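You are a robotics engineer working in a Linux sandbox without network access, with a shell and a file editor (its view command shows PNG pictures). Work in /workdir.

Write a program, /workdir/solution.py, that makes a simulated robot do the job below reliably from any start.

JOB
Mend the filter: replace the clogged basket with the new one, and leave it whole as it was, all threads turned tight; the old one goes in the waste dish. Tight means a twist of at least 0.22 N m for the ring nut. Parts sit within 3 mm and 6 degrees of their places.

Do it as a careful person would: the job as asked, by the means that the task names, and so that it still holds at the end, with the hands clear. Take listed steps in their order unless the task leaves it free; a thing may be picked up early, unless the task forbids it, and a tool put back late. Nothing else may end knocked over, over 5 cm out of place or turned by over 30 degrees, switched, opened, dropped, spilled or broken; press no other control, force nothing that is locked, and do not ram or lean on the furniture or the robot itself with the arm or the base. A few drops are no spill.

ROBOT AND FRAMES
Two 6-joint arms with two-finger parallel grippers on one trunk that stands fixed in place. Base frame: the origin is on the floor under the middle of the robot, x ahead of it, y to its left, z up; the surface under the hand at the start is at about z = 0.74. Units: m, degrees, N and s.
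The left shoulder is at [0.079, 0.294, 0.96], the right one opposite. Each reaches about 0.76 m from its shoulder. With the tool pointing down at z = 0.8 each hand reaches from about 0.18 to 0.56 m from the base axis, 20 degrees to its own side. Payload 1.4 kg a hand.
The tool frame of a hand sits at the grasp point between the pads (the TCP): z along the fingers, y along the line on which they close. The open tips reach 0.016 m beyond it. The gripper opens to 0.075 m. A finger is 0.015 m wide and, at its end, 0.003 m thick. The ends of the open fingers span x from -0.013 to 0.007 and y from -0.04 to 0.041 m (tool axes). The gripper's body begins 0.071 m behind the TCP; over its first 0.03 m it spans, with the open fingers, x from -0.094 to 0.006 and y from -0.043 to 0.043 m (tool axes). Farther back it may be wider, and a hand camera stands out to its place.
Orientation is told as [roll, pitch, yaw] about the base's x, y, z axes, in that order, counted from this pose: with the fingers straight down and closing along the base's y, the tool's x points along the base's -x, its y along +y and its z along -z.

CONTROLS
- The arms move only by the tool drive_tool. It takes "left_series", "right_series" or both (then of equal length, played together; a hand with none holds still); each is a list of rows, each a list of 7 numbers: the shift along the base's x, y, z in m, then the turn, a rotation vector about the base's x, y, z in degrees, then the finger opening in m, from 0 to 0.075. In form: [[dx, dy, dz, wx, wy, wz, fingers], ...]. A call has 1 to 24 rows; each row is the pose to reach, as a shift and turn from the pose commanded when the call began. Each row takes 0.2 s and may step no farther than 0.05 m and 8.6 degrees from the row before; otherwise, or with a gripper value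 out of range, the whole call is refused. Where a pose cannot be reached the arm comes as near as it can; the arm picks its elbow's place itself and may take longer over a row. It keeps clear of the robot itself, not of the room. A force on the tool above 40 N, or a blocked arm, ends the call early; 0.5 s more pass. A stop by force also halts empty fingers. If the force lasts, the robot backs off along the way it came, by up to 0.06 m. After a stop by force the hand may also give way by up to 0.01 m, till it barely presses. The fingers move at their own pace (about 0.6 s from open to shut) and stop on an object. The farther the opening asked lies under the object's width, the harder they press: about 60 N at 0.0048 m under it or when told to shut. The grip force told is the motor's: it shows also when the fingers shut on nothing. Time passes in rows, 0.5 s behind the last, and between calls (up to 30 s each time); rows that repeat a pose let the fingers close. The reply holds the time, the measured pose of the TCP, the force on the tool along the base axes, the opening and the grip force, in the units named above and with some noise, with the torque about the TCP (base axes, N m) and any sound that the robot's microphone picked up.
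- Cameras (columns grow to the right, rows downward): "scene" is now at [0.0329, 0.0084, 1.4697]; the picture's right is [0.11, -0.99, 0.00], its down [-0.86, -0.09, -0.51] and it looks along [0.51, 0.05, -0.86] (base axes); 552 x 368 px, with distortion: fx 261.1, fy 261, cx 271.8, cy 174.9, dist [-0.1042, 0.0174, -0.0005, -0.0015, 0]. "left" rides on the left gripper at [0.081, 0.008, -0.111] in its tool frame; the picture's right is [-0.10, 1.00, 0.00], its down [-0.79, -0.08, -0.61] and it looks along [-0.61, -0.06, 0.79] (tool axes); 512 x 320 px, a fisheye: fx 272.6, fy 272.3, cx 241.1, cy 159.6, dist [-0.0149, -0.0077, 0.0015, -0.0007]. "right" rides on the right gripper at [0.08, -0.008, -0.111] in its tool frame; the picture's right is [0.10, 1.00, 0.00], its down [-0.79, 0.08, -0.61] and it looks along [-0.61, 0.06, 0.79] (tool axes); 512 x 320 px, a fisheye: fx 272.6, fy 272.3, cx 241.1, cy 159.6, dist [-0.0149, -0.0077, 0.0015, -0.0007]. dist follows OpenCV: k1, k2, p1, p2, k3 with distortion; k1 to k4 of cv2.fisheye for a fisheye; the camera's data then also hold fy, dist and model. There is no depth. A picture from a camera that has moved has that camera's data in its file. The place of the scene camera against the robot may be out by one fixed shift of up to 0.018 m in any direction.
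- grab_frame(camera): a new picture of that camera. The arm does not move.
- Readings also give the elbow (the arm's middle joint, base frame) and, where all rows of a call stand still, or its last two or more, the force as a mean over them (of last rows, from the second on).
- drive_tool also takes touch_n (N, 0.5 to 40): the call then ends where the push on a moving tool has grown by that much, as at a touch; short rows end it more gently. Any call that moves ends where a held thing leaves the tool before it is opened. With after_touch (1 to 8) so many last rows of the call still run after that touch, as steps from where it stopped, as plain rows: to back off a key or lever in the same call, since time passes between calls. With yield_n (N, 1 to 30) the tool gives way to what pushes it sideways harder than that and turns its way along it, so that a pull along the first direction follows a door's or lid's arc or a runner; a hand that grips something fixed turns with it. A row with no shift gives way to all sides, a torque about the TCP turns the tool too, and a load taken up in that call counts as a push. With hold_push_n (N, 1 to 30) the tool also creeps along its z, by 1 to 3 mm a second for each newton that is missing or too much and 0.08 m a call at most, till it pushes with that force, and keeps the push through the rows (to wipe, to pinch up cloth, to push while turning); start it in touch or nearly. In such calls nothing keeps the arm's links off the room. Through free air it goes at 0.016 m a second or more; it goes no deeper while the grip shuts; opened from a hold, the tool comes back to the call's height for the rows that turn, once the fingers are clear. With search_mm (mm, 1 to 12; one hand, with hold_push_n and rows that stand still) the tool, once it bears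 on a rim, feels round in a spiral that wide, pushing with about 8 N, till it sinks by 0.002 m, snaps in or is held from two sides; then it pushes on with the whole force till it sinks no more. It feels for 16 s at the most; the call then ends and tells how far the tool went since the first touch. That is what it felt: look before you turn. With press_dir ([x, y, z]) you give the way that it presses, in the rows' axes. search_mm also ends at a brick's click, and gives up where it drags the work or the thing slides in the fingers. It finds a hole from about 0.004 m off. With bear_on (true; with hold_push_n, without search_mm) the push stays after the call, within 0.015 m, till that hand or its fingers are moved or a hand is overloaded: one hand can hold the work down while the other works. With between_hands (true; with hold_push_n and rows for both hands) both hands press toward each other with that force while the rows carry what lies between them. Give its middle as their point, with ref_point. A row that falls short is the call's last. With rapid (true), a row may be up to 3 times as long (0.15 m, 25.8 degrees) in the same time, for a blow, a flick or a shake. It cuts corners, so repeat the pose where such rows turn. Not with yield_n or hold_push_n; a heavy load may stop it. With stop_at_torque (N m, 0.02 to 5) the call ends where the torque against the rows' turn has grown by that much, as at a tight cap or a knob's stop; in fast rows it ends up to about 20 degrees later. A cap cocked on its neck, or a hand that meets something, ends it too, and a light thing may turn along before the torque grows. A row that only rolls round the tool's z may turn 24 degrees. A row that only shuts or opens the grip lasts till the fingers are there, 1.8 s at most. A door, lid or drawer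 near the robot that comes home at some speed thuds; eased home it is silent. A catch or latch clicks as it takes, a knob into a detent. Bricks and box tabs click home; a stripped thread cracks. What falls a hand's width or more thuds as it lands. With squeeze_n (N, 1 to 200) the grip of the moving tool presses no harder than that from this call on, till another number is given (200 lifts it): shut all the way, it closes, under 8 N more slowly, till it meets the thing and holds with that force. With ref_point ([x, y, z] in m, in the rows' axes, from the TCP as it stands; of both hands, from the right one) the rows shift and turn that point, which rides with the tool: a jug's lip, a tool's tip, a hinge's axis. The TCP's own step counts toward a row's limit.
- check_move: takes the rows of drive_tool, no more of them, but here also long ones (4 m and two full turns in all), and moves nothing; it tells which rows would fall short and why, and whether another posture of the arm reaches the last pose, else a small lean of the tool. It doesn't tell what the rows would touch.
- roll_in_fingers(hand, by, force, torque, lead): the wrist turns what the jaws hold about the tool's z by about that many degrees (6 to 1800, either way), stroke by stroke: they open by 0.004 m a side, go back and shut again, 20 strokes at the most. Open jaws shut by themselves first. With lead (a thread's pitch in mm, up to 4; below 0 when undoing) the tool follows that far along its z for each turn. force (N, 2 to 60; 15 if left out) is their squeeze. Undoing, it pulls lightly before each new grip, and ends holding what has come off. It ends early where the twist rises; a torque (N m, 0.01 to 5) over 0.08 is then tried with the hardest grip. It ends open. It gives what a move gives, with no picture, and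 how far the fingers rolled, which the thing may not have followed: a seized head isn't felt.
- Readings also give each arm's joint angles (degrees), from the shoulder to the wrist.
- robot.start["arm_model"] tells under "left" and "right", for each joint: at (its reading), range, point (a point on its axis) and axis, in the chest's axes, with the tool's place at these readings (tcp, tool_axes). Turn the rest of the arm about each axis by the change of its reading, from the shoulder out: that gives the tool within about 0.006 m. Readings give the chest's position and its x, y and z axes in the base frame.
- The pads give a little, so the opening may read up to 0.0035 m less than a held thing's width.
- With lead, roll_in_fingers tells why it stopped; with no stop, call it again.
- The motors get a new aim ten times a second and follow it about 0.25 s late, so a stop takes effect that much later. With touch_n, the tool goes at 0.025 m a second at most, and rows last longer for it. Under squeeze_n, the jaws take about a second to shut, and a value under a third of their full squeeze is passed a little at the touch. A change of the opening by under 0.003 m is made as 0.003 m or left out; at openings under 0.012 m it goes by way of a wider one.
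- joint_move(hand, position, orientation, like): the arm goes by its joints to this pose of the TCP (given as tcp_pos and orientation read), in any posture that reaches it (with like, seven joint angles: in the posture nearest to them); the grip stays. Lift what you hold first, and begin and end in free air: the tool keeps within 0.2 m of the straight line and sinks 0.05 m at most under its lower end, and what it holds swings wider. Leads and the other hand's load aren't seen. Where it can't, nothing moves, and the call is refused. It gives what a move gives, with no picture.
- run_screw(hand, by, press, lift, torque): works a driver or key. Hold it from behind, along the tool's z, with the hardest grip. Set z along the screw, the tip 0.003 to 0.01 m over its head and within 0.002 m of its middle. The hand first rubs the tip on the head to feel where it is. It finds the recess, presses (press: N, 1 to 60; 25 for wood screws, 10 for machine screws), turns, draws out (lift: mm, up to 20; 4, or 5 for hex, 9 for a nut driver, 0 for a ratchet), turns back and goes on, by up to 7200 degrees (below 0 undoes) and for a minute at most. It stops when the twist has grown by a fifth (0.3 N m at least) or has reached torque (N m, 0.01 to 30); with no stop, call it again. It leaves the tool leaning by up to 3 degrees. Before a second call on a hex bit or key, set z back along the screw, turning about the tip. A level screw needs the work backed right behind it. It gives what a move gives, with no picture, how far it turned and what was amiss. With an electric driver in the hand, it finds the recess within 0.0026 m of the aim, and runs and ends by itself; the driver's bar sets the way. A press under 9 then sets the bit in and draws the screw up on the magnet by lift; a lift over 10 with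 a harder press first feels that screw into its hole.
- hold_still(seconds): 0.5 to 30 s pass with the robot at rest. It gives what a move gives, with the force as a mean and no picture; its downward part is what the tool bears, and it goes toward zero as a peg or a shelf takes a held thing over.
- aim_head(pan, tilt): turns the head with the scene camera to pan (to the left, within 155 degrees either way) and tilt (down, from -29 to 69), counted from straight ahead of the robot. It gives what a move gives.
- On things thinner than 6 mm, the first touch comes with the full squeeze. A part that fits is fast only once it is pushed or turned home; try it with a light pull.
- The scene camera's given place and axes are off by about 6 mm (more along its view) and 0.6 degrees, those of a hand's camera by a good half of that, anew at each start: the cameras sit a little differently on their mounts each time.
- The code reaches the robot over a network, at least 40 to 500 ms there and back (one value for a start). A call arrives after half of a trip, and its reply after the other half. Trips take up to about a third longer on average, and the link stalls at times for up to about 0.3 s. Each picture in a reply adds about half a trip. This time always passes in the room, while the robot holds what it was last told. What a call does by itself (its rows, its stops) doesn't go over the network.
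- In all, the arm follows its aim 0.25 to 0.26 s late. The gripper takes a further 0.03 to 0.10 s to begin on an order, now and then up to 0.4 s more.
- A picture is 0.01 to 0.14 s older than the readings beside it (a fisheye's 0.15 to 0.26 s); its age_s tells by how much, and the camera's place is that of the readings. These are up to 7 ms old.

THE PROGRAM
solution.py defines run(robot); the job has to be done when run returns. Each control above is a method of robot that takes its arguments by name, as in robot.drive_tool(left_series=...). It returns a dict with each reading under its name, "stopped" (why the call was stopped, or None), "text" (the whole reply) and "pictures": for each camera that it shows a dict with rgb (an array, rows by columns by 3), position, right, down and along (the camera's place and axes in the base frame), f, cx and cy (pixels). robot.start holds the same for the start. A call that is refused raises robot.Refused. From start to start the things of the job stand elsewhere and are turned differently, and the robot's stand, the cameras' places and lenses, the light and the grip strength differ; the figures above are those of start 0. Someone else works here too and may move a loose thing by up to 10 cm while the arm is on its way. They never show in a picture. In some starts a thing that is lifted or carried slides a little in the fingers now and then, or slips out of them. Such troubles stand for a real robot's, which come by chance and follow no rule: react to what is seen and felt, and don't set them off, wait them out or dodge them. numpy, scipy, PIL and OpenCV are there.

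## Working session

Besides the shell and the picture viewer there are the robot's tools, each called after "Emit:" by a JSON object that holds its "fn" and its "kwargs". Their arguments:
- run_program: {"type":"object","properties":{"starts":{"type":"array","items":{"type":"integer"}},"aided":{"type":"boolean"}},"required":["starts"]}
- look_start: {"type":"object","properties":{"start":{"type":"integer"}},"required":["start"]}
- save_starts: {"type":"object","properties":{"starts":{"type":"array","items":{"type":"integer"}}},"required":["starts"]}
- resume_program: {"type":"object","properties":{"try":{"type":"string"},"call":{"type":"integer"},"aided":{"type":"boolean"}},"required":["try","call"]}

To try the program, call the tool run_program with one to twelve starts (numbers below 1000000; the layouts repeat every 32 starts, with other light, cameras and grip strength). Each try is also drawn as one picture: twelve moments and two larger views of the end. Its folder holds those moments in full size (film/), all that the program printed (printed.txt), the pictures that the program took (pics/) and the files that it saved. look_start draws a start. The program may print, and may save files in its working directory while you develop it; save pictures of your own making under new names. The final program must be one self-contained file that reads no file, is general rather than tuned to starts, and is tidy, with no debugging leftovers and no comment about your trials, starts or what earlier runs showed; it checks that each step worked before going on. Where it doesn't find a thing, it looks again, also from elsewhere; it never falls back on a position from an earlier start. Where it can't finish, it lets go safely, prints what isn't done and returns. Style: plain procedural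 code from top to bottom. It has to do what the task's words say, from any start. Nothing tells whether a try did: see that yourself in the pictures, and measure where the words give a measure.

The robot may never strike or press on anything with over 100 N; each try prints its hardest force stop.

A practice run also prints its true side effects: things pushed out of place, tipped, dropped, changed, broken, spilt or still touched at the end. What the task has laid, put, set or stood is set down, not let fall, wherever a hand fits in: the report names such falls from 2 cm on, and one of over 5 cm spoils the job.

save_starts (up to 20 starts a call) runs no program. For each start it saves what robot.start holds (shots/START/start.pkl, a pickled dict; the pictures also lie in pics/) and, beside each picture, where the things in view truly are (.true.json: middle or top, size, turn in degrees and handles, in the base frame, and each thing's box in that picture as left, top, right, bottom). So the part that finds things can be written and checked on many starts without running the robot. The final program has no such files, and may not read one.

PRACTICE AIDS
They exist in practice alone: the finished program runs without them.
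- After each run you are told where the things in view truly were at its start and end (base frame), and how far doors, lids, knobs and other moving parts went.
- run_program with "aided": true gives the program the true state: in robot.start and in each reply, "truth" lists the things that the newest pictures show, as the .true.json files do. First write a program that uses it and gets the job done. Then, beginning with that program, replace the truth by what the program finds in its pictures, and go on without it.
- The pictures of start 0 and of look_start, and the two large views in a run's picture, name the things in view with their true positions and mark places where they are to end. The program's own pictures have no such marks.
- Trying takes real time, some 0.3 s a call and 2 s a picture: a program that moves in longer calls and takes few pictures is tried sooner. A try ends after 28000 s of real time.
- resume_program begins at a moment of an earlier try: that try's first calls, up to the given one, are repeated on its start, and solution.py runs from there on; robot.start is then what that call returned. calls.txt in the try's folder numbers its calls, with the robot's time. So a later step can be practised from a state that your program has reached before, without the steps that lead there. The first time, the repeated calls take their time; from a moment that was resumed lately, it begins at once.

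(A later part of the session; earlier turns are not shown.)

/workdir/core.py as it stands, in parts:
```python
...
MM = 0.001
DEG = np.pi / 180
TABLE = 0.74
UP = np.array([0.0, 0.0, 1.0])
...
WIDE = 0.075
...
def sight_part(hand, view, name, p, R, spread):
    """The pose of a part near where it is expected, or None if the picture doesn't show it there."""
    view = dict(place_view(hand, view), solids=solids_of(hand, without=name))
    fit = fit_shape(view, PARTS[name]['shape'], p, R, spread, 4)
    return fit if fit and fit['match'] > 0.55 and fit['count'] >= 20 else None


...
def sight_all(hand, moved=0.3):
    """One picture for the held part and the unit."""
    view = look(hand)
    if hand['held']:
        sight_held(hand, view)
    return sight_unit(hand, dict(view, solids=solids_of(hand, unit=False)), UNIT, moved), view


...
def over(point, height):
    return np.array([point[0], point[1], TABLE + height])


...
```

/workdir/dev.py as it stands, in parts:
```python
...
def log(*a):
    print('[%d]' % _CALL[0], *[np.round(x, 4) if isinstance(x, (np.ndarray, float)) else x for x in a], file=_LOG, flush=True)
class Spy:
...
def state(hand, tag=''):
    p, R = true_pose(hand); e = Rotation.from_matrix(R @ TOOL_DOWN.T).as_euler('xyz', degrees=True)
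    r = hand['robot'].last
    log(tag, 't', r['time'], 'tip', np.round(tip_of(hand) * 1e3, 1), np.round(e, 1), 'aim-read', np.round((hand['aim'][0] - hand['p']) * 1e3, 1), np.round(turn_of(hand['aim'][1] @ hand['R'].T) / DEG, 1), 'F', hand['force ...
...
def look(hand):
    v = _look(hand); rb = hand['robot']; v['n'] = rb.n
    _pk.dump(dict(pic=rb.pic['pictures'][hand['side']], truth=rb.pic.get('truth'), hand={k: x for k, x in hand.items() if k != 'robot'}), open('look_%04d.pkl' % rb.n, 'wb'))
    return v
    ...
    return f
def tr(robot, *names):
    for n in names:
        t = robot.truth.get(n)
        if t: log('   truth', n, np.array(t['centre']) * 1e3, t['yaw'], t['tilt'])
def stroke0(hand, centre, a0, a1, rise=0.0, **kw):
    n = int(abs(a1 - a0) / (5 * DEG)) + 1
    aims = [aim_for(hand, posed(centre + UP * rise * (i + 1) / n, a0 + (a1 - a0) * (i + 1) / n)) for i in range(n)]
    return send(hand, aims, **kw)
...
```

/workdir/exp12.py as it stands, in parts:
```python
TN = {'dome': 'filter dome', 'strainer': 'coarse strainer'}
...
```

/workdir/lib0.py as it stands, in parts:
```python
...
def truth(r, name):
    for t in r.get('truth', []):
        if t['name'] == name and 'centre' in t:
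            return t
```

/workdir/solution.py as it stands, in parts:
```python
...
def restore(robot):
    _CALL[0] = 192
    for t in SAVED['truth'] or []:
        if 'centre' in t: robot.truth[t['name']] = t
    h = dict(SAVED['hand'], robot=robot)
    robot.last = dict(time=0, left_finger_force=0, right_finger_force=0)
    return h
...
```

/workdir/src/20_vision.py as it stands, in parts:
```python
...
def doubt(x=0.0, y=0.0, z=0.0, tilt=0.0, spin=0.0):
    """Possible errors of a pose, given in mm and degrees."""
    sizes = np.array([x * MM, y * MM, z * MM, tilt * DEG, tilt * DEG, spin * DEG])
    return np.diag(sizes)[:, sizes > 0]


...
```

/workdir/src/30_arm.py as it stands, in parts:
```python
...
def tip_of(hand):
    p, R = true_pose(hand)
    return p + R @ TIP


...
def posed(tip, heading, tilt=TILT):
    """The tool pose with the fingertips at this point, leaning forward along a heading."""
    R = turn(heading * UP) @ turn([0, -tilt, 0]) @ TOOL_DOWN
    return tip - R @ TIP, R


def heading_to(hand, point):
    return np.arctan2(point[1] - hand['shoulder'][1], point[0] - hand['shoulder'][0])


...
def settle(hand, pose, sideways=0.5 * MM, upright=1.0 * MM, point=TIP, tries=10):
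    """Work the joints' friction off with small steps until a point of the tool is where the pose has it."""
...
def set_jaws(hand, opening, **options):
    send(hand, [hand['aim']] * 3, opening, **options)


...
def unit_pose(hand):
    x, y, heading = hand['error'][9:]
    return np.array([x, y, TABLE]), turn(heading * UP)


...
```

```bash
cd /workdir; sed -n '/== new basket/,$p' runs/014_start4/log.txt | cut -c1-130
```

```text
[284] == new basket
[288]   fit 1 match 0.83 n 149 |z| 1.2 d [-2.   3.3  0.7] [ 0.2 -0.3  0. ]
[290]   fit 1 match 0.80 n 178 |z| 1.2 d [ 0.4 -1.2  0.3] [ 0.3 -0.3  0. ]
[297]   fit 1 match 0.79 n 139 |z| 1.8 d [ 1.  -0.5  1.2] [ 0.1 -0.6  0. ]
[297]   fit 1 match 0.79 n 139 |z| 1.0 d [ 1.1 -0.5  1.3] [ 0.1 -0.7  0. ]
[297]   fit 6 match 0.82 n 162 |z| 0.4 d [-0.3 -0.4 -0. ] [ 0.  -0.  -0.1]
[299]   fit 1 match 0.84 n 139 |z| 0.5 d [ 0.2 -0.2 -0.1] [-0.2 -0.1  0. ]
[299]   fit 1 match 0.84 n 139 |z| 0.4 d [ 0.2 -0.2 -0.1] [-0.3 -0.1  0. ]
[299]   fit 6 match 0.83 n 191 |z| 1.0 d [-0.4 -0.5  0.3] [-0.  0. -0.]
[299]    truth new basket [514. 131. 882.] -59.0 1
[299]    truth suction filter unit [513. 132. 783.] -143.0 0
[300]     foot [-0.4 -0.5] z 93.9 lag [ 1.   0.8 -1.4] lean [-0.9  0.6] F [ 0.1 -1.5  0.7]
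[301]     foot [-0.5 -1.2] z 93.1 lag [ 1.4  1.8 -2. ] lean [-0.9  0.7] F [-2.2  0.4  0. ]
[302]     foot [0.1 0.2] z 91.5 lag [ 1.2  1.5 -1.9] lean [-0.9  0.7] F [-0.5 -1.5  0.5]
[303]     foot [0.2 0.3] z 91.1 lag [ 1.2  1.2 -3. ] lean [-1.   0.7] F [ 0.2 -0.   1.8]
[304]     foot [-0.7  0.2] z 88.1 lag [ 1.9  1.1 -1.5] lean [-0.9  0.7] F [-0.4 -0.3  0.9]
[305]     foot [ 0.5 -1.1] z 87.7 lag [ 1.4  2.2 -2.6] lean [-1.   0.6] F [1.3 0.8 0.8]
[306]     foot [0.6 0.1] z 86.2 lag [ 0.9  1.8 -2.6] lean [-1.   0.7] F [ 0.1 -0.7  0.1]
[307]     foot [0.3 0.2] z 85.0 lag [ 0.7  1.8 -2.9] lean [-1.   0.6] F [0.4 0.1 1.1]
[308]     foot [-0.8  0.9] z 82.8 lag [ 1.5  0.9 -2.3] lean [-0.9  0.6] F [ 1.4 -0.   0.1]
[309]     foot [-0.5  0.8] z 82.3 lag [ 1.8  0.4 -3.3] lean [-0.9  0.5] F [-0.7 -0.5 -0.2]
[310]     foot [0.  1.3] z 76.4 lag [ 1.4 -0.1 -2.4] lean [-0.9  0.5] F [ 0.3 -0.8  0.8]
[311]     foot [0.2 1.6] z 70.7 lag [ 1.2 -0.3 -1.7] lean [-0.9  0.5] F [ 1.2 -0.5  0.1]
[312]     foot [0.3 1.7] z 65.8 lag [ 1.2 -0.4 -1.8] lean [-0.9  0.5] F [-0.1  0.6 -0.9]
[313]     foot [-0.1  1.4] z 61.8 lag [ 1.7 -0.2 -2.8] lean [-1.   0.5] F [0.1 0.5 1. ]
[314]     foot [0.3 0.6] z 57.2 lag [ 1.2  0.6 -3.2] lean [-0.9  0.5] F [-2.9 -0.4 -0.2]
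[315]     foot [-0.6  1.7] z 51.2 lag [ 2.2 -0.4 -2.2] lean [-0.9  0.5] F [-2.7 -1.3  0.3]
[316]     foot [0.8 0.6] z 46.0 lag [ 0.8  0.7 -2.1] lean [-0.8  0.5] F [-0.7  0.6  0.2]
[317]     foot [0.8 0.6] z 41.3 lag [ 0.9  0.6 -2.3] lean [-0.9  0.5] F [-0.4  0.   0.5]
[318]     foot [0.2 0.8] z 37.1 lag [ 1.6  0.4 -3.1] lean [-0.9  0.5] F [-0.1 -0.4 -0.2]
[319]     foot [1.2 0.9] z 36.7 lag [ 0.7  0.3 -4.6] lean [-1.   0.5] F [-2.  -0.1  1.4]
[320]     foot [1.5 0.5] z 36.6 lag [ 0.5  0.7 -6.5] lean [-1.1  0.5] F [-0.3  0.5  3.1]
[321]     foot [1.6 1.1] z 36.5 lag [ 0.4  0.1 -8.4] lean [-1.1  0.5] F [-1.2 -0.   4.9]
[322]   fit 1 match 0.70 n 31 |z| 0.4 d [-0.2  0.2  0.1] [ 0.2 -0.  -0. ]
[322]   fit 1 match 0.70 n 48 |z| 2.7 d [-0.8  0.3 13.2] [ 0.   0.4 -0. ]
[322]   fit 6 match 0.79 n 324 |z| 2.3 d [0.3 1.5 0.1] [0.  0.1 0.1]
[322]     foot [ 1.5 -0.3] z 36.5 lag [ 0.4  0.1 -8.4] lean [-1.3  0.3] F [-1.2 -0.   4.9]
[324]    truth new basket [514. 131. 821.] -60.0 0
[324]    truth suction filter unit [513. 132. 783.] -143.0 0
[324] == strainer
[328]   fit 1 match 0.95 n 120 |z| 1.4 d [-0.7 -0.3  1.3] [0.4 0.3 0. ]
[330]   fit 1 match 0.94 n 140 |z| 1.2 d [ 0.2 -1.2  0.1] [0.3 0.2 0. ]
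[339]   fit 1 match 0.89 n 98 |z| 1.6 d [ 0.8 -0.2 -0.1] [0.4 0.4 0. ]
[339]   fit 1 match 0.91 n 99 |z| 1.2 d [ 1.2 -0.4 -0.6] [0.7 1.  0. ]
[339]   fit 6 match 0.79 n 204 |z| 1.1 d [-0.4 -1.5  0. ] [-0.1 -0.  -0.2]
[341]   fit 1 match 0.91 n 99 |z| 1.0 d [ 0.4 -0.2 -0.4] [0.3 0.1 0. ]
[341]   fit 1 match 0.91 n 99 |z| 0.7 d [ 0.7 -0.2 -0.6] [0.4 0.4 0. ]
[341]   fit 6 match 0.81 n 211 |z| 0.8 d [0.2 0.3 0.3] [ 0.1 -0.   0. ]
[341]    truth coarse strainer [511. 135. 898.] -142.0 1
[341]    truth suction filter unit [513. 132. 783.] -143.0 0
[342]     foot [-1.3 -0.8] z 133.4 lag [ 3.3 -1.1 -1.8] lean [ 1.2 -0.7] F [-0.2 -0.6  0.8]
[343]     foot [-1.4 -1.3] z 129.5 lag [ 4.2 -0.1  0.4] lean [ 1.6 -0.6] F [-1.1 -0.1 -0.1]
[344]     foot [-0.1 -0.5] z 127.5 lag [4.1 0.1 0.9] lean [ 1.6 -0.6] F [-1.5  0.2 -0.2]
[345]     foot [0.5 0.2] z 127.9 lag [ 3.6 -0.1 -0.9] lean [ 1.5 -0.6] F [-1.3 -0.2  1. ]
[346]     foot [ 2.1 -0.4] z 128.1 lag [ 1.8  0.4 -2.4] lean [ 1.1 -0.6] F [-0.1 -0.1  0.8]
[347]     foot [ 0.3 -0.5] z 124.3 lag [ 1.8  0.7 -0.2] lean [ 1.3 -0.6] F [ 0.7 -0.3  0.5]
[348]     foot [0.6 0.1] z 124.0 lag [ 1.4  0.5 -1.4] lean [ 1.2 -0.6] F [3.1 0.1 0.4]
[349]     foot [0.1 0.1] z 122.0 lag [ 1.4  0.5 -0.9] lean [ 1.3 -0.6] F [ 0.8  0.1 -0.6]
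[351]   fit 1 match 0.89 n 99 |z| 1.0 d [-0.7  0.3  0.1] [0.2 0.5 0. ]
[351]   fit 1 match 0.90 n 99 |z| 0.4 d [-0.9  0.4  0.2] [0.2 0.7 0. ]
[351]   fit 6 match 0.82 n 278 |z| 1.1 d [ 0.4  0.6 -0.3] [ 0.1 -0.   0.1]
[351]    truth coarse strainer [511. 132. 860.] -142.0 0
[351]    truth suction filter unit [513. 132. 783.] -143.0 0
[352]     foot [-0.7 -0.4] z 95.1 lag [ 0.7  0.4 -2.7] lean [ 1.5 -0.5] F [2.6 0.4 1. ]
[353]     foot [-1.1 -0.4] z 93.4 lag [ 1.7  0.9 -2.5] lean [ 1.5 -0.5] F [-0.8  0.2  0.8]
[354]     foot [-0.3 -0.4] z 92.6 lag [ 1.8  1.1 -3.2] lean [ 1.4 -0.5] F [-0.8 -0.3 -0.1]
[355]     foot [0.1 0. ] z 91.1 lag [ 1.6  1.1 -3.2] lean [ 1.4 -0.6] F [-0.1 -0.6  0.2]
[356]     foot [ 0.1 -0.1] z 88.9 lag [ 1.6  1.2 -2.5] lean [ 1.4 -0.6] F [ 0.8 -0.9  0.3]
[357]     foot [0.3 0.1] z 88.0 lag [ 1.3  1.1 -3. ] lean [ 1.3 -0.5] F [ 0.3 -0.4  0.8]
[358]     foot [-0.3  0.6] z 85.8 lag [ 1.7  0.5 -2.4] lean [ 1.3 -0.6] F [0.2 0.4 0.2]
[359]     foot [ 0.1 -0.2] z 85.3 lag [ 1.5  0.8 -3.3] lean [ 1.2 -0.6] F [0.1 0.5 1.1]
[360]     foot [-0.7  0.5] z 84.2 lag [ 2.3  0.4 -3.7] lean [ 1.2 -0.6] F [ 0.3 -0.3  0.3]
[361]     foot [0.3 0.1] z 81.2 lag [ 1.9  0.2 -2.2] lean [ 1.3 -0.6] F [-1.4  0.9  1. ]
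[362]     foot [0.7 0.6] z 77.1 lag [ 1.4 -0.3 -3.2] lean [ 1.3 -0.6] F [-1.9 -0.5 -0.1]
[363]     foot [0.9 0.6] z 72.2 lag [ 1.2 -0.2 -3.3] lean [ 1.4 -0.6] F [0.6 0.3 0.2]
[364]     foot [0.7 0.3] z 65.5 lag [ 1.4  0.1 -1.7] lean [ 1.6 -0.6] F [-0.3 -0.3 -0.1]
[365]     foot [1.3 0.4] z 62.0 lag [ 1.   0.1 -3.1] lean [ 1.4 -0.7] F [ 0.3 -1.  -0.3]
[366]     foot [0.8 0.6] z 60.0 lag [ 1.4 -0.2 -3.1] lean [ 1.4 -0.7] F [ 0.2 -0.2 -0.1]
[367]     foot [1.2 0.8] z 58.9 lag [ 1.1 -0.4 -4. ] lean [ 1.3 -0.6] F [-0.4 -0.4  2.5]
[368]     foot [1.3 0.1] z 58.8 lag [ 1.   0.3 -5.9] lean [ 1.3 -0.6] F [-0.3 -0.1  4.7]
[369]     foot [1.3 0.4] z 58.8 lag [ 1.   0.  -7.9] lean [ 1.3 -0.6] F [-0.4  0.3  4.7]
[370]   fit 1 match 0.74 n 17 |z| 0.8 d [ 0.3  0.4 -0.1] [ 0.1 -0.1 -0. ]
[370]   fit 1 match 0.78 n 19 |z| 1.1 d [ 2.1 -0.2 -0.4] [-1.1 -2.8 -0. ]
[370]   fit 6 match 0.80 n 334 |z| 0.4 d [-0.   0.3 -0. ] [0. 0. 0.]
[370]     foot [1.4 0.2] z 58.9 lag [ 1.   0.  -7.9] lean [ 1.3 -0.6] F [-0.4  0.3  4.7]
[372]    truth coarse strainer [514. 132. 822.] -141.0 0
[372]    truth suction filter unit [513. 132. 783.] -143.0 0
[372] == splash cone
[376]   fit 1 match 0.98 n 93 |z| 0.5 d [-0.8 -1.9  1.3] [0. 0. 0.]
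[378]   fit 1 match 0.98 n 108 |z| 0.4 d [ 0.3 -0.2  0.1] [ 0.  -0.1  0. ]
[386]   fit 1 match 0.93 n 75 |z| 0.9 d [ 0.3 -0.1  0.4] [0.1 0.4 0. ]
[386]   fit 1 match 0.94 n 76 |z| 0.4 d [ 0.3 -0.1  0.3] [0.3 1.1 0. ]
[386]   fit 6 match 0.80 n 223 |z| 1.2 d [-0.3 -1.6  0.3] [-0.1 -0.  -0.2]
[388]   fit 1 match 0.93 n 76 |z| 0.2 d [-0.1  0.   0.1] [0. 0. 0.]
[388]   fit 1 match 0.93 n 76 |z| 0.1 d [-0.2  0.1  0.1] [0.1 0.1 0. ]
[388]   fit 6 match 0.80 n 236 |z| 1.1 d [-0.6  0.1  0.2] [0.  0.1 0.1]
[388]    truth splash cone [514. 133. 887.] -142.0 0
[388]    truth suction filter unit [513. 132. 783.] -143.0 0
[389]     foot [-0.2  1.2] z 134.9 lag [ 1.1 -2.7 -2.1] lean [ 0.3 -0.2] F [0.2 0.9 0.4]
[390]     foot [-0.2 -0.4] z 133.4 lag [ 1.3 -2.1 -2.2] lean [ 0.4 -0.2] F [0.9 0.4 1.2]
[391]     foot [ 0.3 -0.5] z 131.1 lag [ 1.  -1.6 -1.4] lean [ 0.4 -0.2] F [-1.   0.9  0.4]
[392]     foot [-0.8 -0.4] z 129.1 lag [ 1.9 -1.4 -0.9] lean [ 0.5 -0.2] F [-0.3  0.7  1. ]
[393]     foot [-0.9 -0.6] z 127.7 lag [ 2.6 -0.8 -1. ] lean [ 0.6 -0.2] F [-2.4  0.3 -0.5]
[394]     foot [-0.5 -0.4] z 126.7 lag [ 2.9 -0.6 -1.6] lean [ 0.6 -0.1] F [-0.9  0.2  0.7]
[395]     foot [ 0.7 -0.6] z 124.9 lag [ 2.1 -0.  -1.2] lean [ 0.5 -0.2] F [-3.8  0.3 -1.3]
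[396]     foot [ 1.1 -0.9] z 124.4 lag [ 1.2  0.7 -2.2] lean [ 0.5 -0.2] F [ 3.  -0.4  0.4]
[397]     foot [0.6 0.1] z 122.6 lag [ 0.8  0.5 -1.9] lean [ 0.5 -0.1] F [ 0.9 -0.3  0.1]
[398]     foot [0.3 0.3] z 118.9 lag [ 1.2  0.3 -3.1] lean [ 0.3 -0.2] F [-0.7  0.4  0.1]
[399]     foot [-0.3  0.6] z 113.5 lag [ 1.8 -0.  -2.8] lean [ 0.5 -0.1] F [ 0.3 -0.3  0.4]
[400]     foot [0.2 0.7] z 108.6 lag [ 1.4 -0.1 -2.8] lean [ 0.3 -0.2] F [ 0.6 -0.2  1. ]
[401]     foot [-0.2 -0.1] z 106.9 lag [ 1.7  0.7 -3.1] lean [ 0.4 -0.2] F [ 3.2 -0.8  0.4]
[402]     foot [0.3 0.4] z 106.1 lag [ 1.3  0.2 -4.4] lean [ 0.3 -0.2] F [ 1.2 -0.3  0.8]
[403]     foot [ 0.2 -0.8] z 103.3 lag [ 1.5  1.3 -3.6] lean [ 0.3 -0.2] F [0.6 0.  1.7]
[404]     foot [1.3 0.1] z 103.2 lag [ 0.4  0.5 -5.3] lean [ 0.1 -0.2] F [-0.7  0.8  2.1]
[405]     foot [1.4 0.4] z 103.2 lag [ 0.3  0.3 -7.4] lean [ 0.1 -0.2] F [0.2 0.3 2.7]
[406]     foot [2.2 0.1] z 103.2 lag [-0.5  0.5 -9.2] lean [-0.2 -0.2] F [ 0.6 -0.2  4.7]
[407]   fit 1 match 0.80 n 75 |z| 0.5 d [ 0.2 -0.2 -0.2] [-0.1 -0.1 -0. ]
[407]   fit 1 match 0.78 n 75 |z| 0.5 d [ 0.7 -0.4 -0.4] [-0.2 -0.7 -0. ]
[407]   fit 6 match 0.80 n 308 |z| 1.1 d [ 0.2  0.7 -0.3] [ 0.1  0.  -0. ]
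[407]     foot [ 2.5 -0.7] z 103.4 lag [-0.5  0.5 -9.2] lean [-0.4 -0.2] F [ 0.6 -0.2  4.7]
[409]    truth splash cone [513. 131. 853.] -142.0 0
[409]    truth suction filter unit [513. 132. 783.] -143.0 0
[409] == dome
[413]   fit 1 match 0.83 n 122 |z| 1.3 d [-0.9 -1.9  0.4] [0.5 0.1 0. ]
[415]   fit 1 match 0.76 n 156 |z| 1.3 d [ 0. -0. -0.] [0.5 0.1 0. ]
[421]   fit 1 match 0.80 n 110 |z| 2.0 d [-1.   0.5 -0.8] [ 0.4 -0.4  0. ]
[421]   fit 1 match 0.80 n 110 |z| 1.0 d [-0.9  0.5 -0.8] [ 0.3 -0.7  0. ]
[421]   fit 6 match 0.81 n 189 |z| 0.4 d [ 0.5 -0.2  0. ] [-0.  -0.1  0. ]
[423]   fit 1 match 0.84 n 110 |z| 0.4 d [-0.1  0.2  0.1] [ 0.2 -0.  -0. ]
[423]   fit 1 match 0.84 n 110 |z| 0.3 d [-0.3  0.2  0.1] [ 0.2  0.1 -0. ]
[423]   fit 6 match 0.83 n 201 |z| 0.6 d [-0.1 -0.1  0. ] [-0.  -0.   0.1]
[423]    truth filter dome [514. 131. 906.] -144.0 0
[423]    truth suction filter unit [513. 132. 783.] -143.0 0
[424]     foot [-0.8 -0.7] z 133.0 lag [ 2.4  1.8 -0.1] lean [-0.7 -0.4] F [ 3.8  0.  -0.6]
[425]     foot [-0.9 -0. ] z 131.7 lag [ 3.1  1.7 -0.3] lean [-0.6 -0.4] F [ 1.5 -0.7  1.4]
[426]     foot [0.4 0.7] z 132.2 lag [ 2.7  1.  -2.2] lean [-0.9 -0.4] F [0.2 0.3 0.1]
[427]     foot [1.  1.2] z 131.6 lag [ 1.8  0.  -3. ] lean [-1.  -0.5] F [ 0.1 -0.4  0.2]
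[428]     foot [0.4 0.1] z 129.2 lag [ 1.6  0.1 -2.2] lean [-1.  -0.5] F [0.8 0.1 0.8]
[429]     foot [-0.1  1.2] z 127.5 lag [ 1.8 -1.1 -2. ] lean [-0.9 -0.4] F [-1.3  0.5  0.5]
[430]     foot [-0.3 -0.4] z 126.3 lag [ 2.1 -0.4 -2.3] lean [-1.  -0.5] F [ 1.3 -0.8  1. ]
[431]     foot [-0.6 -0.3] z 124.9 lag [ 2.6 -0.2 -2.4] lean [-0.9 -0.5] F [0.1 0.6 0.4]
[432]     foot [ 0.1 -0.6] z 123.2 lag [ 2.4  0.3 -2.2] lean [-0.9 -0.5] F [0.4 0.4 0.7]
[433]     foot [ 0.7 -0.3] z 122.1 lag [ 1.8  0.4 -2.6] lean [-1.  -0.5] F [0.  0.2 0.4]
[435]   fit 1 match 0.76 n 110 |z| 0.5 d [-0.3 -0.   0. ] [-0.1  0.2 -0. ]
[435]   fit 1 match 0.77 n 110 |z| 0.4 d [-0.7  0.1  0.1] [ 0.1  0.7 -0. ]
[435]   fit 6 match 0.81 n 275 |z| 1.1 d [0.3 0.8 0.1] [ 0.1 -0.  -0. ]
[435]    truth filter dome [513. 131. 866.] -144.0 1
[435]    truth suction filter unit [513. 132. 783.] -143.0 0
[436]     foot [0.2 0.2] z 95.2 lag [ 2.2 -0.1 -3. ] lean [-0.9 -0.3] F [0.4 0.7 1.4]
[437]     foot [ 0.1 -1.5] z 92.9 lag [ 2.1  1.3 -2.3] lean [-0.8 -0.3] F [1.2 0.1 1.2]
[438]     foot [0.2 0.6] z 91.2 lag [ 1.9  0.5 -2.1] lean [-0.7 -0.3] F [ 0.7 -0.3  1.1]
[439]     foot [0.5 0.1] z 90.0 lag [ 1.5  0.5 -2.3] lean [-0.8 -0.3] F [0.2 0.1 0.4]
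[440]     foot [-0.  -0.1] z 88.6 lag [ 1.7  0.5 -2.4] lean [-0.8 -0.3] F [0.8 0.5 0.3]
[441]     foot [-0.5  0.6] z 87.2 lag [ 2.2  0.  -2.6] lean [-0.8 -0.3] F [2.  0.5 0.8]
[442]     foot [-0.3 -0.5] z 85.2 lag [ 2.4  0.6 -2.1] lean [-0.7 -0.3] F [-0.3 -0.4  0.4]
[443]     foot [0.5 0.1] z 84.3 lag [ 1.9  0.4 -2.6] lean [-0.8 -0.3] F [ 0.3 -0.4  2. ]
[444]     foot [-0.1 -0.9] z 83.1 lag [ 2.   1.2 -2.9] lean [-0.8 -0.3] F [0.8 0.2 0.4]
[445]     foot [-0.4  0.7] z 80.6 lag [ 2.4  0.4 -2. ] lean [-0.8 -0.3] F [ 2.2  0.3 -0.2]
[446]     foot [0.  0.3] z 79.8 lag [ 2.1  0.8 -3.1] lean [-0.8 -0.3] F [-0.7 -0.9  2.1]
[447]     foot [0.  0.3] z 79.9 lag [ 2.1  0.8 -5.2] lean [-0.8 -0.3] F [-0.3 -1.   1.6]
[448]     foot [0.1 0.3] z 79.9 lag [ 2.   0.8 -7.2] lean [-0.8 -0.3] F [-1.1  0.2  2.8]
[449]   fit 1 match 0.76 n 109 |z| 0.4 d [-0.1  0.2 -0. ] [ 0.3 -0.1 -0. ]
[449]   fit 1 match 0.79 n 104 |z| 1.9 d [ 0.1  0.3 -2.1] [ 2.5  4.3 -0. ]
[449]   fit 6 match 0.79 n 235 |z| 1.1 d [-0.1  0.5  0. ] [0.1 0.1 0.1]
[449]     foot [0.1 0.1] z 79.8 lag [ 2.   0.8 -7.2] lean [-0.9 -0.5] F [-1.1  0.2  2.8]
[451]    truth filter dome [513. 132. 848.] -144.0 0
[451]    truth suction filter unit [513. 132. 783.] -143.0 0
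[451] == ring nut
[455]   fit 1 match 0.98 n 150 |z| 1.5 d [-0.7 -2.4 -1.1] [0.6 0.1 0. ]
[457]   fit 1 match 0.94 n 171 |z| 1.8 d [ 0.5 -0.6  0.4] [0.7 0.1 0. ]
[462]   fit 1 match 0.90 n 140 |z| 1.7 d [-0.4  0.2 -0.6] [ 0.5 -0.9  0. ]
[462]   fit 1 match 0.90 n 140 |z| 1.1 d [-0.4  0.2 -0.6] [ 0.5 -0.9  0. ]
[462]   fit 6 match 0.83 n 126 |z| 0.8 d [ 0.2 -0.3  0.2] [-0.1  0.   0.2]
[464]   fit 1 match 0.93 n 142 |z| 0.3 d [-0.2  0.   0.1] [-0.1  0.  -0. ]
[464]   fit 1 match 0.93 n 142 |z| 0.2 d [-0.2  0.   0.1] [-0.1  0.1 -0. ]
[464]   fit 6 match 0.81 n 144 |z| 2.3 d [-0.4 -1.4  0.1] [-0.1  0.  -0.1]
[464]    truth ring nut [514. 135. 897.] -154.0 1
[464]    truth suction filter unit [513. 132. 783.] -143.0 0
[465]     foot [0.3 0.8] z 143.2 lag [ 2.3 -1.3  0. ] lean [-0.4 -0.4] F [4.2 0.4 0. ]
[466]     foot [0.1 1. ] z 140.4 lag [ 2.2 -2.1  1.3] lean [-0.3 -0.5] F [-2.9 -0.5 -0.9]
[467]     foot [-0.3 -0.4] z 140.3 lag [ 2.5 -1.6 -0.2] lean [-0.2 -0.5] F [-2.6  0.  -1. ]
[468]     foot [-0.4 -1.9] z 138.7 lag [ 2.9  0.1 -0.1] lean [-0.2 -0.6] F [-1.1  1.2  0.4]
[469]     foot [ 0.1 -1.8] z 138.3 lag [ 2.8  1.5 -1.1] lean [-0.3 -0.6] F [3.6 0.5 0.9]
[470]     foot [ 0.9 -0. ] z 136.5 lag [ 2.   1.3 -0.8] lean [-0.5 -0.7] F [ 3.4 -0.4  0.1]
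[471]     foot [0.4 1. ] z 135.1 lag [ 1.7  0.3 -0.9] lean [-0.4 -0.7] F [-3.3 -0.7 -0.4]
[472]     foot [-0.5  1.2] z 133.9 lag [ 2.3 -0.7 -1.3] lean [-0.4 -0.8] F [ 2.8 -0.   0.6]
[473]     foot [-1. -1.] z 131.0 lag [3.1 0.5 0. ] lean [-0.  -0.7] F [-4.9  0.4 -0.8]
[475]   fit 1 match 0.88 n 106 |z| 0.5 d [-0.1  0.2  0. ] [ 0.2  0.2 -0. ]
[475]   fit 1 match 0.88 n 106 |z| 0.3 d [-0.1  0.2  0. ] [ 0.3  0.3 -0. ]
[475]   fit 6 match 0.81 n 234 |z| 1.7 d [ 0.3  1.3 -0.2] [ 0.1 -0.  -0.1]
[475]    truth ring nut [513. 132. 847.] -154.0 1
[475]    truth suction filter unit [513. 132. 783.] -143.0 0
[476]     foot [ 0.7 -0.1] z 93.9 lag [ 1.9 -0.4 -2.5] lean [-0.  -0.7] F [ 0.  -0.6  0. ]
[477]     foot [ 1.  -0.1] z 91.9 lag [ 1.2 -0.3 -2. ] lean [-0.1 -0.7] F [-0.1 -0.3  0.5]
[478]     foot [-0.5  0. ] z 89.6 lag [ 1.8 -0.3 -1.2] lean [-0.  -0.7] F [1.5 1.  0.2]
[479]     foot [-0.5 -0.2] z 88.9 lag [ 2.3 -0.1 -2. ] lean [-0.  -0.7] F [ 0.1 -0.8 -0.1]
[480]     foot [-0.5 -0.8] z 86.6 lag [ 2.7  0.6 -1.3] lean [ 0.1 -0.7] F [-1.4 -0.2 -1.2]
[481]     foot [-0.1  0.2] z 84.9 lag [ 2.7  0.3 -1.1] lean [ 0.1 -0.7] F [-0.6 -0.3  0.3]
[482]     foot [0.7 0. ] z 84.9 lag [ 2.   0.3 -2.5] lean [-0.1 -0.7] F [ 0.5  0.1 -0.6]
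[483]     foot [0.5 0.1] z 84.2 lag [ 1.6  0.2 -3.3] lean [-0.1 -0.7] F [-0.3 -0.5  0.2]
[484]     foot [-0.5 -0.5] z 81.5 lag [ 2.2  0.7 -2.1] lean [-0.1 -0.7] F [-0.1  0.6  0.3]
[485]     foot [-0.3 -0.3] z 79.9 lag [ 2.4  0.9 -2. ] lean [-0.1 -0.7] F [-0.7  0.1 -0.1]
[486]     foot [0.2 0.5] z 76.2 lag [ 1.9  0.2 -3.2] lean [-0.2 -0.7] F [ 0.1 -0.3 -0.5]
[487]     foot [1.1 0. ] z 71.1 lag [ 1.1  0.6 -3.1] lean [-0.2 -0.7] F [ 0.8 -0.1  0.1]
[488]     foot [ 0.6 -1.8] z 69.8 lag [ 1.6  2.3 -3.9] lean [-0.1 -0.6] F [-0.1  0.3  3.4]
[489]     foot [0.8 0.2] z 69.9 lag [ 1.4  0.4 -6. ] lean [-0.1 -0.6] F [-4.5  0.6  4.9]
[490]     foot [ 0.7 -0.6] z 69.9 lag [ 1.6  1.2 -7.9] lean [-0.3 -0.6] F [-0.4  0.4  5.4]
[491]   fit 1 match 0.86 n 107 |z| 1.0 d [-0.  -0.2 -0.1] [-0.6 -0.4  0. ]
[491]   fit 1 match 0.86 n 106 |z| 0.7 d [ 0.  -0.2 -0.1] [-0.6 -0.5  0. ]
[491]   fit 6 match 0.81 n 211 |z| 1.6 d [-0.6 -0.7 -0.6] [-0.   0.1 -0.1]
[491]     foot [ 1. -0.] z 70.4 lag [ 1.6  1.2 -7.9] lean [-0.9 -0.2] F [-0.4  0.4  5.4]
[493]    truth ring nut [513. 132. 822.] -154.0 0
[493]    truth suction filter unit [513. 132. 783.] -143.0 0
```

```bash
cd /workdir && ls -l --time-style=full-iso runs/014_start4/look_0194.pkl runs/014_start4/look_0493.pkl runs/014_start4/film.png | cut -c30-; ls runs/014_start4/look* | wc -l
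python3 - <<'E'
s=open('/workdir/dev.py').read()
s=s.replace("def tr(robot, *names):\n    for n in names:\n        t = robot.truth.get(n)","TN = {'dome': 'filter dome', 'strainer': 'coarse strainer', 'unit': 'suction filter unit', 'dish': 'waste dish'}\ndef tr(robot, *names):\n    for n in names:\n        t = robot.truth.get(TN.get(n, n))")
open('/workdir/dev.py','w').write(s)
E
cat > exp13.py <<'E'
def run(robot):
    robot = Spy(robot)
    L = restore(robot)
    z = 0.075
    t0 = _tm.time()
    for k in range(15):
        U = unit_pose(L)[0]; a = heading_to(L, U)
        if k == 0: stroke0(L, U + z * UP, a, a + 40 * DEG)
        f, v = sight_all(L, 1.0)
        U = unit_pose(L)[0]
        fit = sight_part(L, v, 'ring nut', over(U, L['mounted']['ring nut']), np.eye(3), doubt(0.3, 0.3, 1.5, 0.5))
        if fit: L['mounted']['ring nut'] = fit['p'][2] - TABLE
        log('NUT z', L['mounted']['ring nut'] * 1e3, 'unit', L['error'][11] / DEG, 'wall', _tm.time() - t0); tr(robot, 'ring nut', 'unit')
        z = L['mounted']['ring nut'] + 0.005
        pose = posed(U + z * UP, a + 40 * DEG)
        settle(L, pose, 1 * MM, 2 * MM)
        set_jaws(L, 0, squeeze_n=20)
        c = U + (tip_of(L)[2] - TABLE - 0.004) * UP
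        if k < 11:
            stroke0(L, c, a + 40 * DEG, a - 40 * DEG); state(L, 'turn')
        else:
            for j in range(8):
                stroke0(L, c, a + (40 - 10 * j) * DEG, a + (30 - 10 * j) * DEG); state(L, 'turn')
        set_jaws(L, WIDE)
        stroke0(L, U + z * UP, a - 40 * DEG, a + 40 * DEG)
    look(L); tr(robot, 'ring nut', 'unit')
E
./mkr 014_start4 493 exp13.py
```

```text
686 1970-01-01 00:00:00.000000000 +0000 runs/014_start4/film.png
491 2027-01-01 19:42:32.223370550 +0000 runs/014_start4/look_0194.pkl
278 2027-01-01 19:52:26.563736425 +0000 runs/014_start4/look_0493.pkl
47
```

Emit:
{"fn": "resume_program", "kwargs": {"try": "014_start4", "call": 493, "aided": true}}

```text
start 4: the program ran to its end; ended at 1057 s after 119 calls; force stops 0; side effects: none; picture: runs/015_start4/film.png
truly, at the start (base frame, m): suction filter unit middle [0.513, 0.132, 0.783], turned -143.0 degrees; new basket middle [0.572, 0.335, 0.791], turned -35.0 degrees; coarse strainer middle [0.513, 0.132, 0.822], turned -143.0 degrees; splash cone middle [0.513, 0.132, 0.853], turned -143.0 degrees; filter dome middle [0.513, 0.132, 0.848], turned -143.0 degrees; ring nut middle [0.513, 0.132, 0.816], turned -143.0 degrees; waste dish top [0.513, -0.121, 0.746], turned -108.0 degrees; blue spares tray middle [0.561, 0.351, 0.745], turned -62.0 degrees; waste dish middle [0.513, -0.121, 0.753], turned -108.0 degrees
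truly, at the end (base frame, m): suction filter unit middle [0.511, 0.134, 0.783], turned -147.0 degrees; new basket middle [0.511, 0.133, 0.821], turned -64.0 degrees; coarse strainer middle [0.511, 0.134, 0.822], turned -144.0 degrees; splash cone middle [0.512, 0.133, 0.853], turned -145.0 degrees; filter dome middle [0.511, 0.133, 0.848], turned -146.0 degrees; ring nut middle [0.511, 0.134, 0.816], turned -160.0 degrees; clogged basket middle [0.499, -0.103, 0.791], turned -165.0 degrees; waste dish top [0.513, -0.121, 0.746], turned -108.0 degrees; blue spares tray middle [0.561, 0.351, 0.745], turned -62.0 degrees; waste dish middle [0.513, -0.121, 0.753], turned -108.0 degrees; suction filter leaflet middle [0.819, 0.087, 0.873], turned -86.0 degrees
```

```bash
cd /workdir; grep -v "  fit" runs/015_start4/log.txt | cut -c1-190
```

```text
[495] NUT z 71.1311 unit -143.1155 wall 2.7376
[495]    truth ring nut [513. 132. 822.] -142.0 0
[495]    truth unit [513. 132. 783.] -143.0 0
[500] turn t 820.1 tip [513.7 132.6 812.6] [  0.4 -30.2 -59.2] aim-read [-1.2 -3.  -4.1] [ 0.2  0.6 -1.4] F [-4.2  1.4  0.5] T [-0.02  0.03  0.1 ] w 0.0616 15.8
[503] NUT z 70.7767 unit -143.216 wall 27.737
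[503]    truth ring nut [513. 132. 822.] 139.0 0
[503]    truth unit [513. 132. 783.] -143.0 0
[507] turn t 835.4 tip [514.1 132.6 815.3] [  0.3 -29.6 -59.5] aim-read [ 1.  -4.5 -5.1] [-0.5  0.3 -1.1] F [ 0.9 -0.3  0.2] T [ 0.09 -0.02  0.05] w 0.0612 15.8
[510] NUT z 70.1851 unit -143.1927 wall 53.2851
[510]    truth ring nut [513. 132. 822.] 60.0 0
[510]    truth unit [513. 132. 783.] -143.0 0
[513] turn t 849.5 tip [513.7 129.6 813.2] [  0.3 -30.5 -59. ] aim-read [ 0.3 -0.8 -3.4] [ 0.4  0.5 -1.5] F [-0.6  1.5 -0.5] T [-0.2   0.39  0.1 ] w 0.0616 16.2
[516] NUT z 69.7699 unit -143.229 wall 74.4826
[516]    truth ring nut [513. 132. 821.] -18.0 0
[516]    truth unit [513. 132. 783.] -143.0 0
[518] turn t 862.8 tip [514.1 130.9 814.9] [  0.4 -30.3 -59.4] aim-read [ 0.2 -2.  -3.7] [ 0.4  0.3 -1.2] F [-0.8  1.3  0.9] T [-0.11  0.22  0.09] w 0.0612 15.7
[521] NUT z 69.4625 unit -143.0179 wall 97.4692
[521]    truth ring nut [513. 132. 821.] -97.0 0
[521]    truth unit [513. 132. 783.] -143.0 0
[523] turn t 875.8 tip [514.  130.3 814.8] [  0.5 -29.8 -59.7] aim-read [-0.3 -1.6 -3.9] [-0.3  0.7 -1.1] F [-1.9  0.6 -0.1] T [-0.22  0.31  0.11] w 0.0616 15.9
[526] NUT z 68.9341 unit -143.0619 wall 118.6049
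[526]    truth ring nut [513. 132. 820.] -176.0 0
[526]    truth unit [513. 132. 783.] -143.0 0
[528] turn t 888.8 tip [513.6 129.9 813.7] [  0.4 -30.3 -59.8] aim-read [-0.2 -1.2 -5.2] [ 0.   0.6 -1. ] F [-2.   0.3  0.5] T [-0.06  0.02  0.12] w 0.0612 15.3
[531] NUT z 68.4584 unit -143.2179 wall 140.0535
[531]    truth ring nut [513. 132. 820.] 106.0 0
[531]    truth unit [513. 132. 783.] -143.0 0
[533] turn t 901.9 tip [513.6 131.  813.3] [  0.7 -29.9 -59.5] aim-read [ 0.6 -1.9 -4.7] [-0.1  0.5 -1.1] F [-0.5  0.9  1.1] T [-0.18  0.26  0.03] w 0.0616 15.6
[536] NUT z 68.047 unit -143.2695 wall 161.4706
[536]    truth ring nut [513. 132. 819.] 27.0 0
[536]    truth unit [513. 132. 783.] -143.0 0
[539] turn t 917.2 tip [514.1 129.9 812.3] [  0.4 -30.3 -59.6] aim-read [-0.9 -1.9 -4.1] [-0.1  0.6 -1.2] F [-2.1  1.2  0.6] T [-0.18  0.18 -0.03] w 0.0612 16.4
[542] NUT z 67.6446 unit -143.2119 wall 187.2678
[542]    truth ring nut [513. 132. 819.] -52.0 0
[542]    truth unit [513. 132. 783.] -143.0 0
[545] turn t 931.7 tip [514.1 132.6 813.1] [  0.4 -29.8 -59.2] aim-read [ 1.3 -3.6 -4.3] [-0.2  0.4 -1.3] F [2.1 0.5 1. ] T [-0.03  0.22  0.08] w 0.0612 15.8
[548] NUT z 67.3533 unit -143.0845 wall 214.0995
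[548]    truth ring nut [513. 132. 819.] -131.0 0
[548]    truth unit [513. 132. 783.] -143.0 0
[551] turn t 946.1 tip [514.1 129.6 812.2] [  0.7 -30.  -59.7] aim-read [ 0.3 -1.9 -4.2] [-0.4  0.9 -1.1] F [ 0.   1.  -0.2] T [-0.19  0.28  0.07] w 0.0612 15.9
[554] NUT z 66.7387 unit -143.2864 wall 241.5386
[554]    truth ring nut [513. 132. 818.] 150.0 0
[554]    truth unit [513. 132. 783.] -143.0 0
[558] turn t 962.0 tip [514.2 131.5 810.1] [  0.8 -30.1 -60.2] aim-read [-0.1 -1.2 -4.9] [-0.   0.8 -1. ] F [-0.4 -0.1  0.9] T [-0.09  0.15  0.04] w 0.0616 16.2
[561] NUT z 66.3122 unit -143.0839 wall 270.3837
[561]    truth ring nut [513. 132. 818.] 71.0 0
[561]    truth unit [513. 132. 783.] -143.0 0
[564] turn t 974.1 tip [513.6 130.6 810.6] [  0.3 -30.5  10.7] aim-read [ 0.4 -2.1 -5.2] [-0.2  0.6 -1. ] F [-4.8  2.9  1.6] T [-0.35 -0.24  0.01] w 0.0612 16.0
[565] turn t 975.4 tip [513.6 129.9 810.6] [  0.5 -30.4   0.9] aim-read [ 0.4 -1.5 -5.3] [-0.3  0.6 -1.3] F [-1.   1.9  4.4] T [-0.36 -0.11  0.08] w 0.0612 16.1
[566] turn t 977.0 tip [513.5 129.7 810.2] [  0.5 -30.2  -9.4] aim-read [ 0.5 -1.3 -4.8] [-0.3  0.5 -1. ] F [-3.5  1.6  2.9] T [-0.33 -0.13  0.07] w 0.0612 15.7
[567] turn t 978.6 tip [513.4 130.3 810.2] [  0.4 -30.2 -19.4] aim-read [ 0.6 -1.9 -4.9] [-0.1  0.4 -1. ] F [-4.1  2.4  3.2] T [-0.31 -0.11  0.06] w 0.0612 15.5
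[568] turn t 979.9 tip [513.8 130.4 810.1] [  0.4 -30.  -29.3] aim-read [ 0.2 -2.1 -4.8] [-0.1  0.3 -1.1] F [-2.5  1.1  1.2] T [-0.18  0.11  0.02] w 0.0612 15.5
[569] turn t 981.3 tip [513.5 129.2 810.1] [  0.5 -30.3 -39.4] aim-read [ 0.5 -1.  -4.5] [-0.   0.6 -1.1] F [-4.9  2.1  1.7] T [-0.31  0.04  0.13] w 0.0612 16.1
[570] turn t 982.6 tip [514.1 129.2 810.3] [  0.5 -30.2 -49.5] aim-read [-0.  -1.  -4.7] [-0.   0.6 -0.9] F [-3.9  2.5  2.2] T [-0.23  0.01 -0.03] w 0.0612 15.9
[571] turn t 984.1 tip [514.4 130.9 810.2] [  0.6 -30.  -59.5] aim-read [-0.3 -2.6 -4.6] [-0.1  0.6 -1. ] F [-4.1  1.6  0.9] T [-0.02  0.09  0.07] w 0.0612 16.4
[574] NUT z 65.849 unit -143.3078 wall 321.5972
[574]    truth ring nut [513. 132. 817.] -8.0 0
[574]    truth unit [513. 132. 783.] -143.0 0
[576] turn t 995.1 tip [511.6 129.6 811.5] [  0.7 -29.9  10.4] aim-read [ 3.2 -1.  -6. ] [-0.3  0.1 -0.9] F [0.5 0.6 2.5] T [-0.35 -0.05  0.08] w 0.0612 15.9
[577] turn t 996.4 tip [512.1 130.8 811.5] [  0.7 -29.6   0.4] aim-read [ 2.7 -2.1 -6. ] [-0.3 -0.1 -0.9] F [-0.2  0.6  2.1] T [-0.29 -0.02  0.06] w 0.0612 16.5
[578] turn t 998.3 tip [512.  130.6 811.3] [  0.8 -29.3  -9.4] aim-read [ 2.9 -1.9 -5.9] [-0.5 -0.3 -1. ] F [-0.6  1.3  4.2] T [-0.24  0.05  0.05] w 0.0612 16.0
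[579] turn t 1000.0 tip [512.8 132.2 811.3] [  0.6 -29.6 -19.5] aim-read [ 2.2 -3.5 -5.7] [-0.4  0.1 -0.9] F [ 1.5 -0.7  3.5] T [-0.02  0.13  0.07] w 0.0612 15.7
[580] turn t 1001.5 tip [512.5 131.2 810.9] [  0.7 -29.3 -29.6] aim-read [ 2.5 -2.5 -5.3] [-0.6  0.1 -0.8] F [-3.2  1.7  1.2] T [-0.18  0.08  0.07] w 0.0612 15.8
[581] turn t 1002.9 tip [513.  131.9 811. ] [  0.7 -29.5 -39.7] aim-read [ 2.  -3.3 -5.3] [-0.5  0.3 -0.8] F [-2.8  1.9  1.5] T [-0.08  0.11  0.  ] w 0.0612 16.1
[582] turn t 1004.3 tip [513.1 130.7 810.7] [  0.7 -29.2 -49.9] aim-read [ 1.9 -2.  -5. ] [-0.7  0.3 -0.5] F [-7.6  2.3  2.3] T [ 0.06 -0.3   0.04] w 0.0612 15.7
[583] turn t 1005.8 tip [513.9 132.7 810.9] [  0.8 -29.3 -59.6] aim-read [ 1.2 -4.1 -5.1] [-0.7  0.6 -0.8] F [-1.1  0.7  0.1] T [0.01 0.14 0.08] w 0.0612 15.9
[586] NUT z 65.5841 unit -143.149 wall 380.7343
[586]    truth ring nut [513. 132. 817.] -87.0 0
[586]    truth unit [513. 132. 783.] -143.0 0
[588] turn t 1016.7 tip [513.8 131.8 809.7] [  0.3 -30.7  10.2] aim-read [ 0.5 -3.5 -5.4] [-0.3  0.7 -1. ] F [ 0.1 -0.8  2.1] T [-0.09 -0.12  0.07] w 0.0612 16.0
[589] turn t 1018.0 tip [513.  129.6 809.7] [  0.4 -30.1   0.2] aim-read [ 1.1 -1.5 -5.5] [-0.3  0.2 -1. ] F [-1.2  0.7  1.7] T [-0.31 -0.1   0.09] w 0.0612 16.4
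[590] turn t 1019.5 tip [513.3 130.2 809.7] [  0.4 -30.   -9.7] aim-read [ 0.9 -2.  -5.5] [-0.3  0.2 -1.2] F [-0.5 -0.2  3.7] T [-0.2   0.01  0.06] w 0.0612 16.2
[591] turn t 1020.9 tip [513.6 131.1 809.7] [  0.4 -30.2 -19.4] aim-read [ 0.7 -2.9 -5.5] [-0.2  0.4 -1.4] F [2.1 0.1 2.4] T [-0.15  0.02  0.08] w 0.0612 16.0
[592] turn t 1022.2 tip [513.5 130.4 809.5] [  0.4 -30.3 -29.6] aim-read [ 0.8 -2.3 -5.2] [-0.1  0.5 -1.2] F [-1.   1.4  0.6] T [-0.11  0.14  0.11] w 0.0612 16.4
[593] turn t 1023.7 tip [514.  130.8 809.6] [  0.5 -30.2 -38.7] aim-read [ 0.4 -2.6 -5.3] [-0.2  0.5 -2.1] F [-0.9 -0.3  0.2] T [-0.16  0.09  0.26] w 0.0612 15.7
[594] turn t 1025.8 tip [515.9 127.1 809.3] [  0.4 -30.6 -48.9] aim-read [-1.5  0.8 -4.6] [ 0.2  0.8 -2. ] F [-3.   0.4  1.2] T [-0.03 -0.12  0.17] w 0.0605 15.9
[595] turn t 1027.2 tip [516.9 127.  809. ] [  0.2 -30.7 -57.4] aim-read [-2.4  0.9 -4.2] [ 0.4  0.7 -3.4] F [-2.3 -1.5  0.3] T [ 0.   -0.05  0.62] w 0.0612 18.2
[598] NUT z 65.0763 unit -143.3398 wall 436.0196
[598]    truth ring nut [513. 132. 816.] -154.0 0
[598]    truth unit [513. 132. 783.] -143.0 0
[602] turn t 1040.1 tip [515.7 132.2 808.9] [ -0.2 -30.7  12.9] aim-read [-2.1 -2.5 -5.4] [ 0.1  1.1 -3.2] F [ 2.3 -1.9  2.5] T [0.17 0.   0.62] w 0.0608 16.4
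[603] turn t 1041.4 tip [519.3 132.4 808.6] [ -0.3 -31.5   3.9] aim-read [-5.5 -2.5 -4.7] [ 0.3  1.9 -4.1] F [-1.5 -1.1  0.9] T [-0.01  0.06  0.72] w 0.0616 20.1
[604] turn t 1042.9 tip [514.7 129.6 808. ] [  0.4 -30.7  -8.4] aim-read [-1.1 -0.1 -4.4] [-0.   1.1 -2.1] F [-2.9  2.2  2.8] T [-0.23 -0.1   0.36] w 0.0608 15.9
[605] turn t 1044.3 tip [518.  131.1 807.8] [ -0.2 -30.9 -16. ] aim-read [-4.2 -1.5 -4. ] [ 0.5  1.2 -4.3] F [-1.3 -1.7  0.1] T [ 0.06 -0.04  0.79] w 0.0612 19.5
[606] turn t 1045.6 tip [516.1 129.  807.4] [  0.1 -30.6 -26.8] aim-read [-2.3  0.5 -3.7] [ 0.3  1.  -3.7] F [-3.9  1.   0.6] T [-0.05 -0.04  0.61] w 0.0616 20.6
[607] turn t 1047.8 tip [519.8 128.  808.1] [  0.4 -31.2 -37.4] aim-read [-6.   1.4 -4. ] [ 0.6  1.5 -3.2] F [ 3.2 -3.  -0.2] T [ 0.16 -0.08  0.7 ] w 0.0605 16.2
[608] turn t 1049.3 tip [515.2 129.3 807.7] [  0.  -30.2 -47.3] aim-read [-1.5  0.1 -4. ] [ 0.3  0.5 -3.1] F [-2.5 -0.1  0. ] T [-0.09  0.05  0.46] w 0.0616 20.6
[609] turn t 1050.8 tip [515.1 128.9 807.8] [  0.4 -30.2 -58.8] aim-read [-1.5  0.3 -4.2] [ 0.2  0.7 -1.7] F [-3.  -1.4  0.2] T [ 0.1  -0.11  0.31] w 0.0608 16.3
[612]    truth ring nut [511. 134. 816.] -160.0 0
[612]    truth unit [511. 134. 783.] -147.0 0
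```

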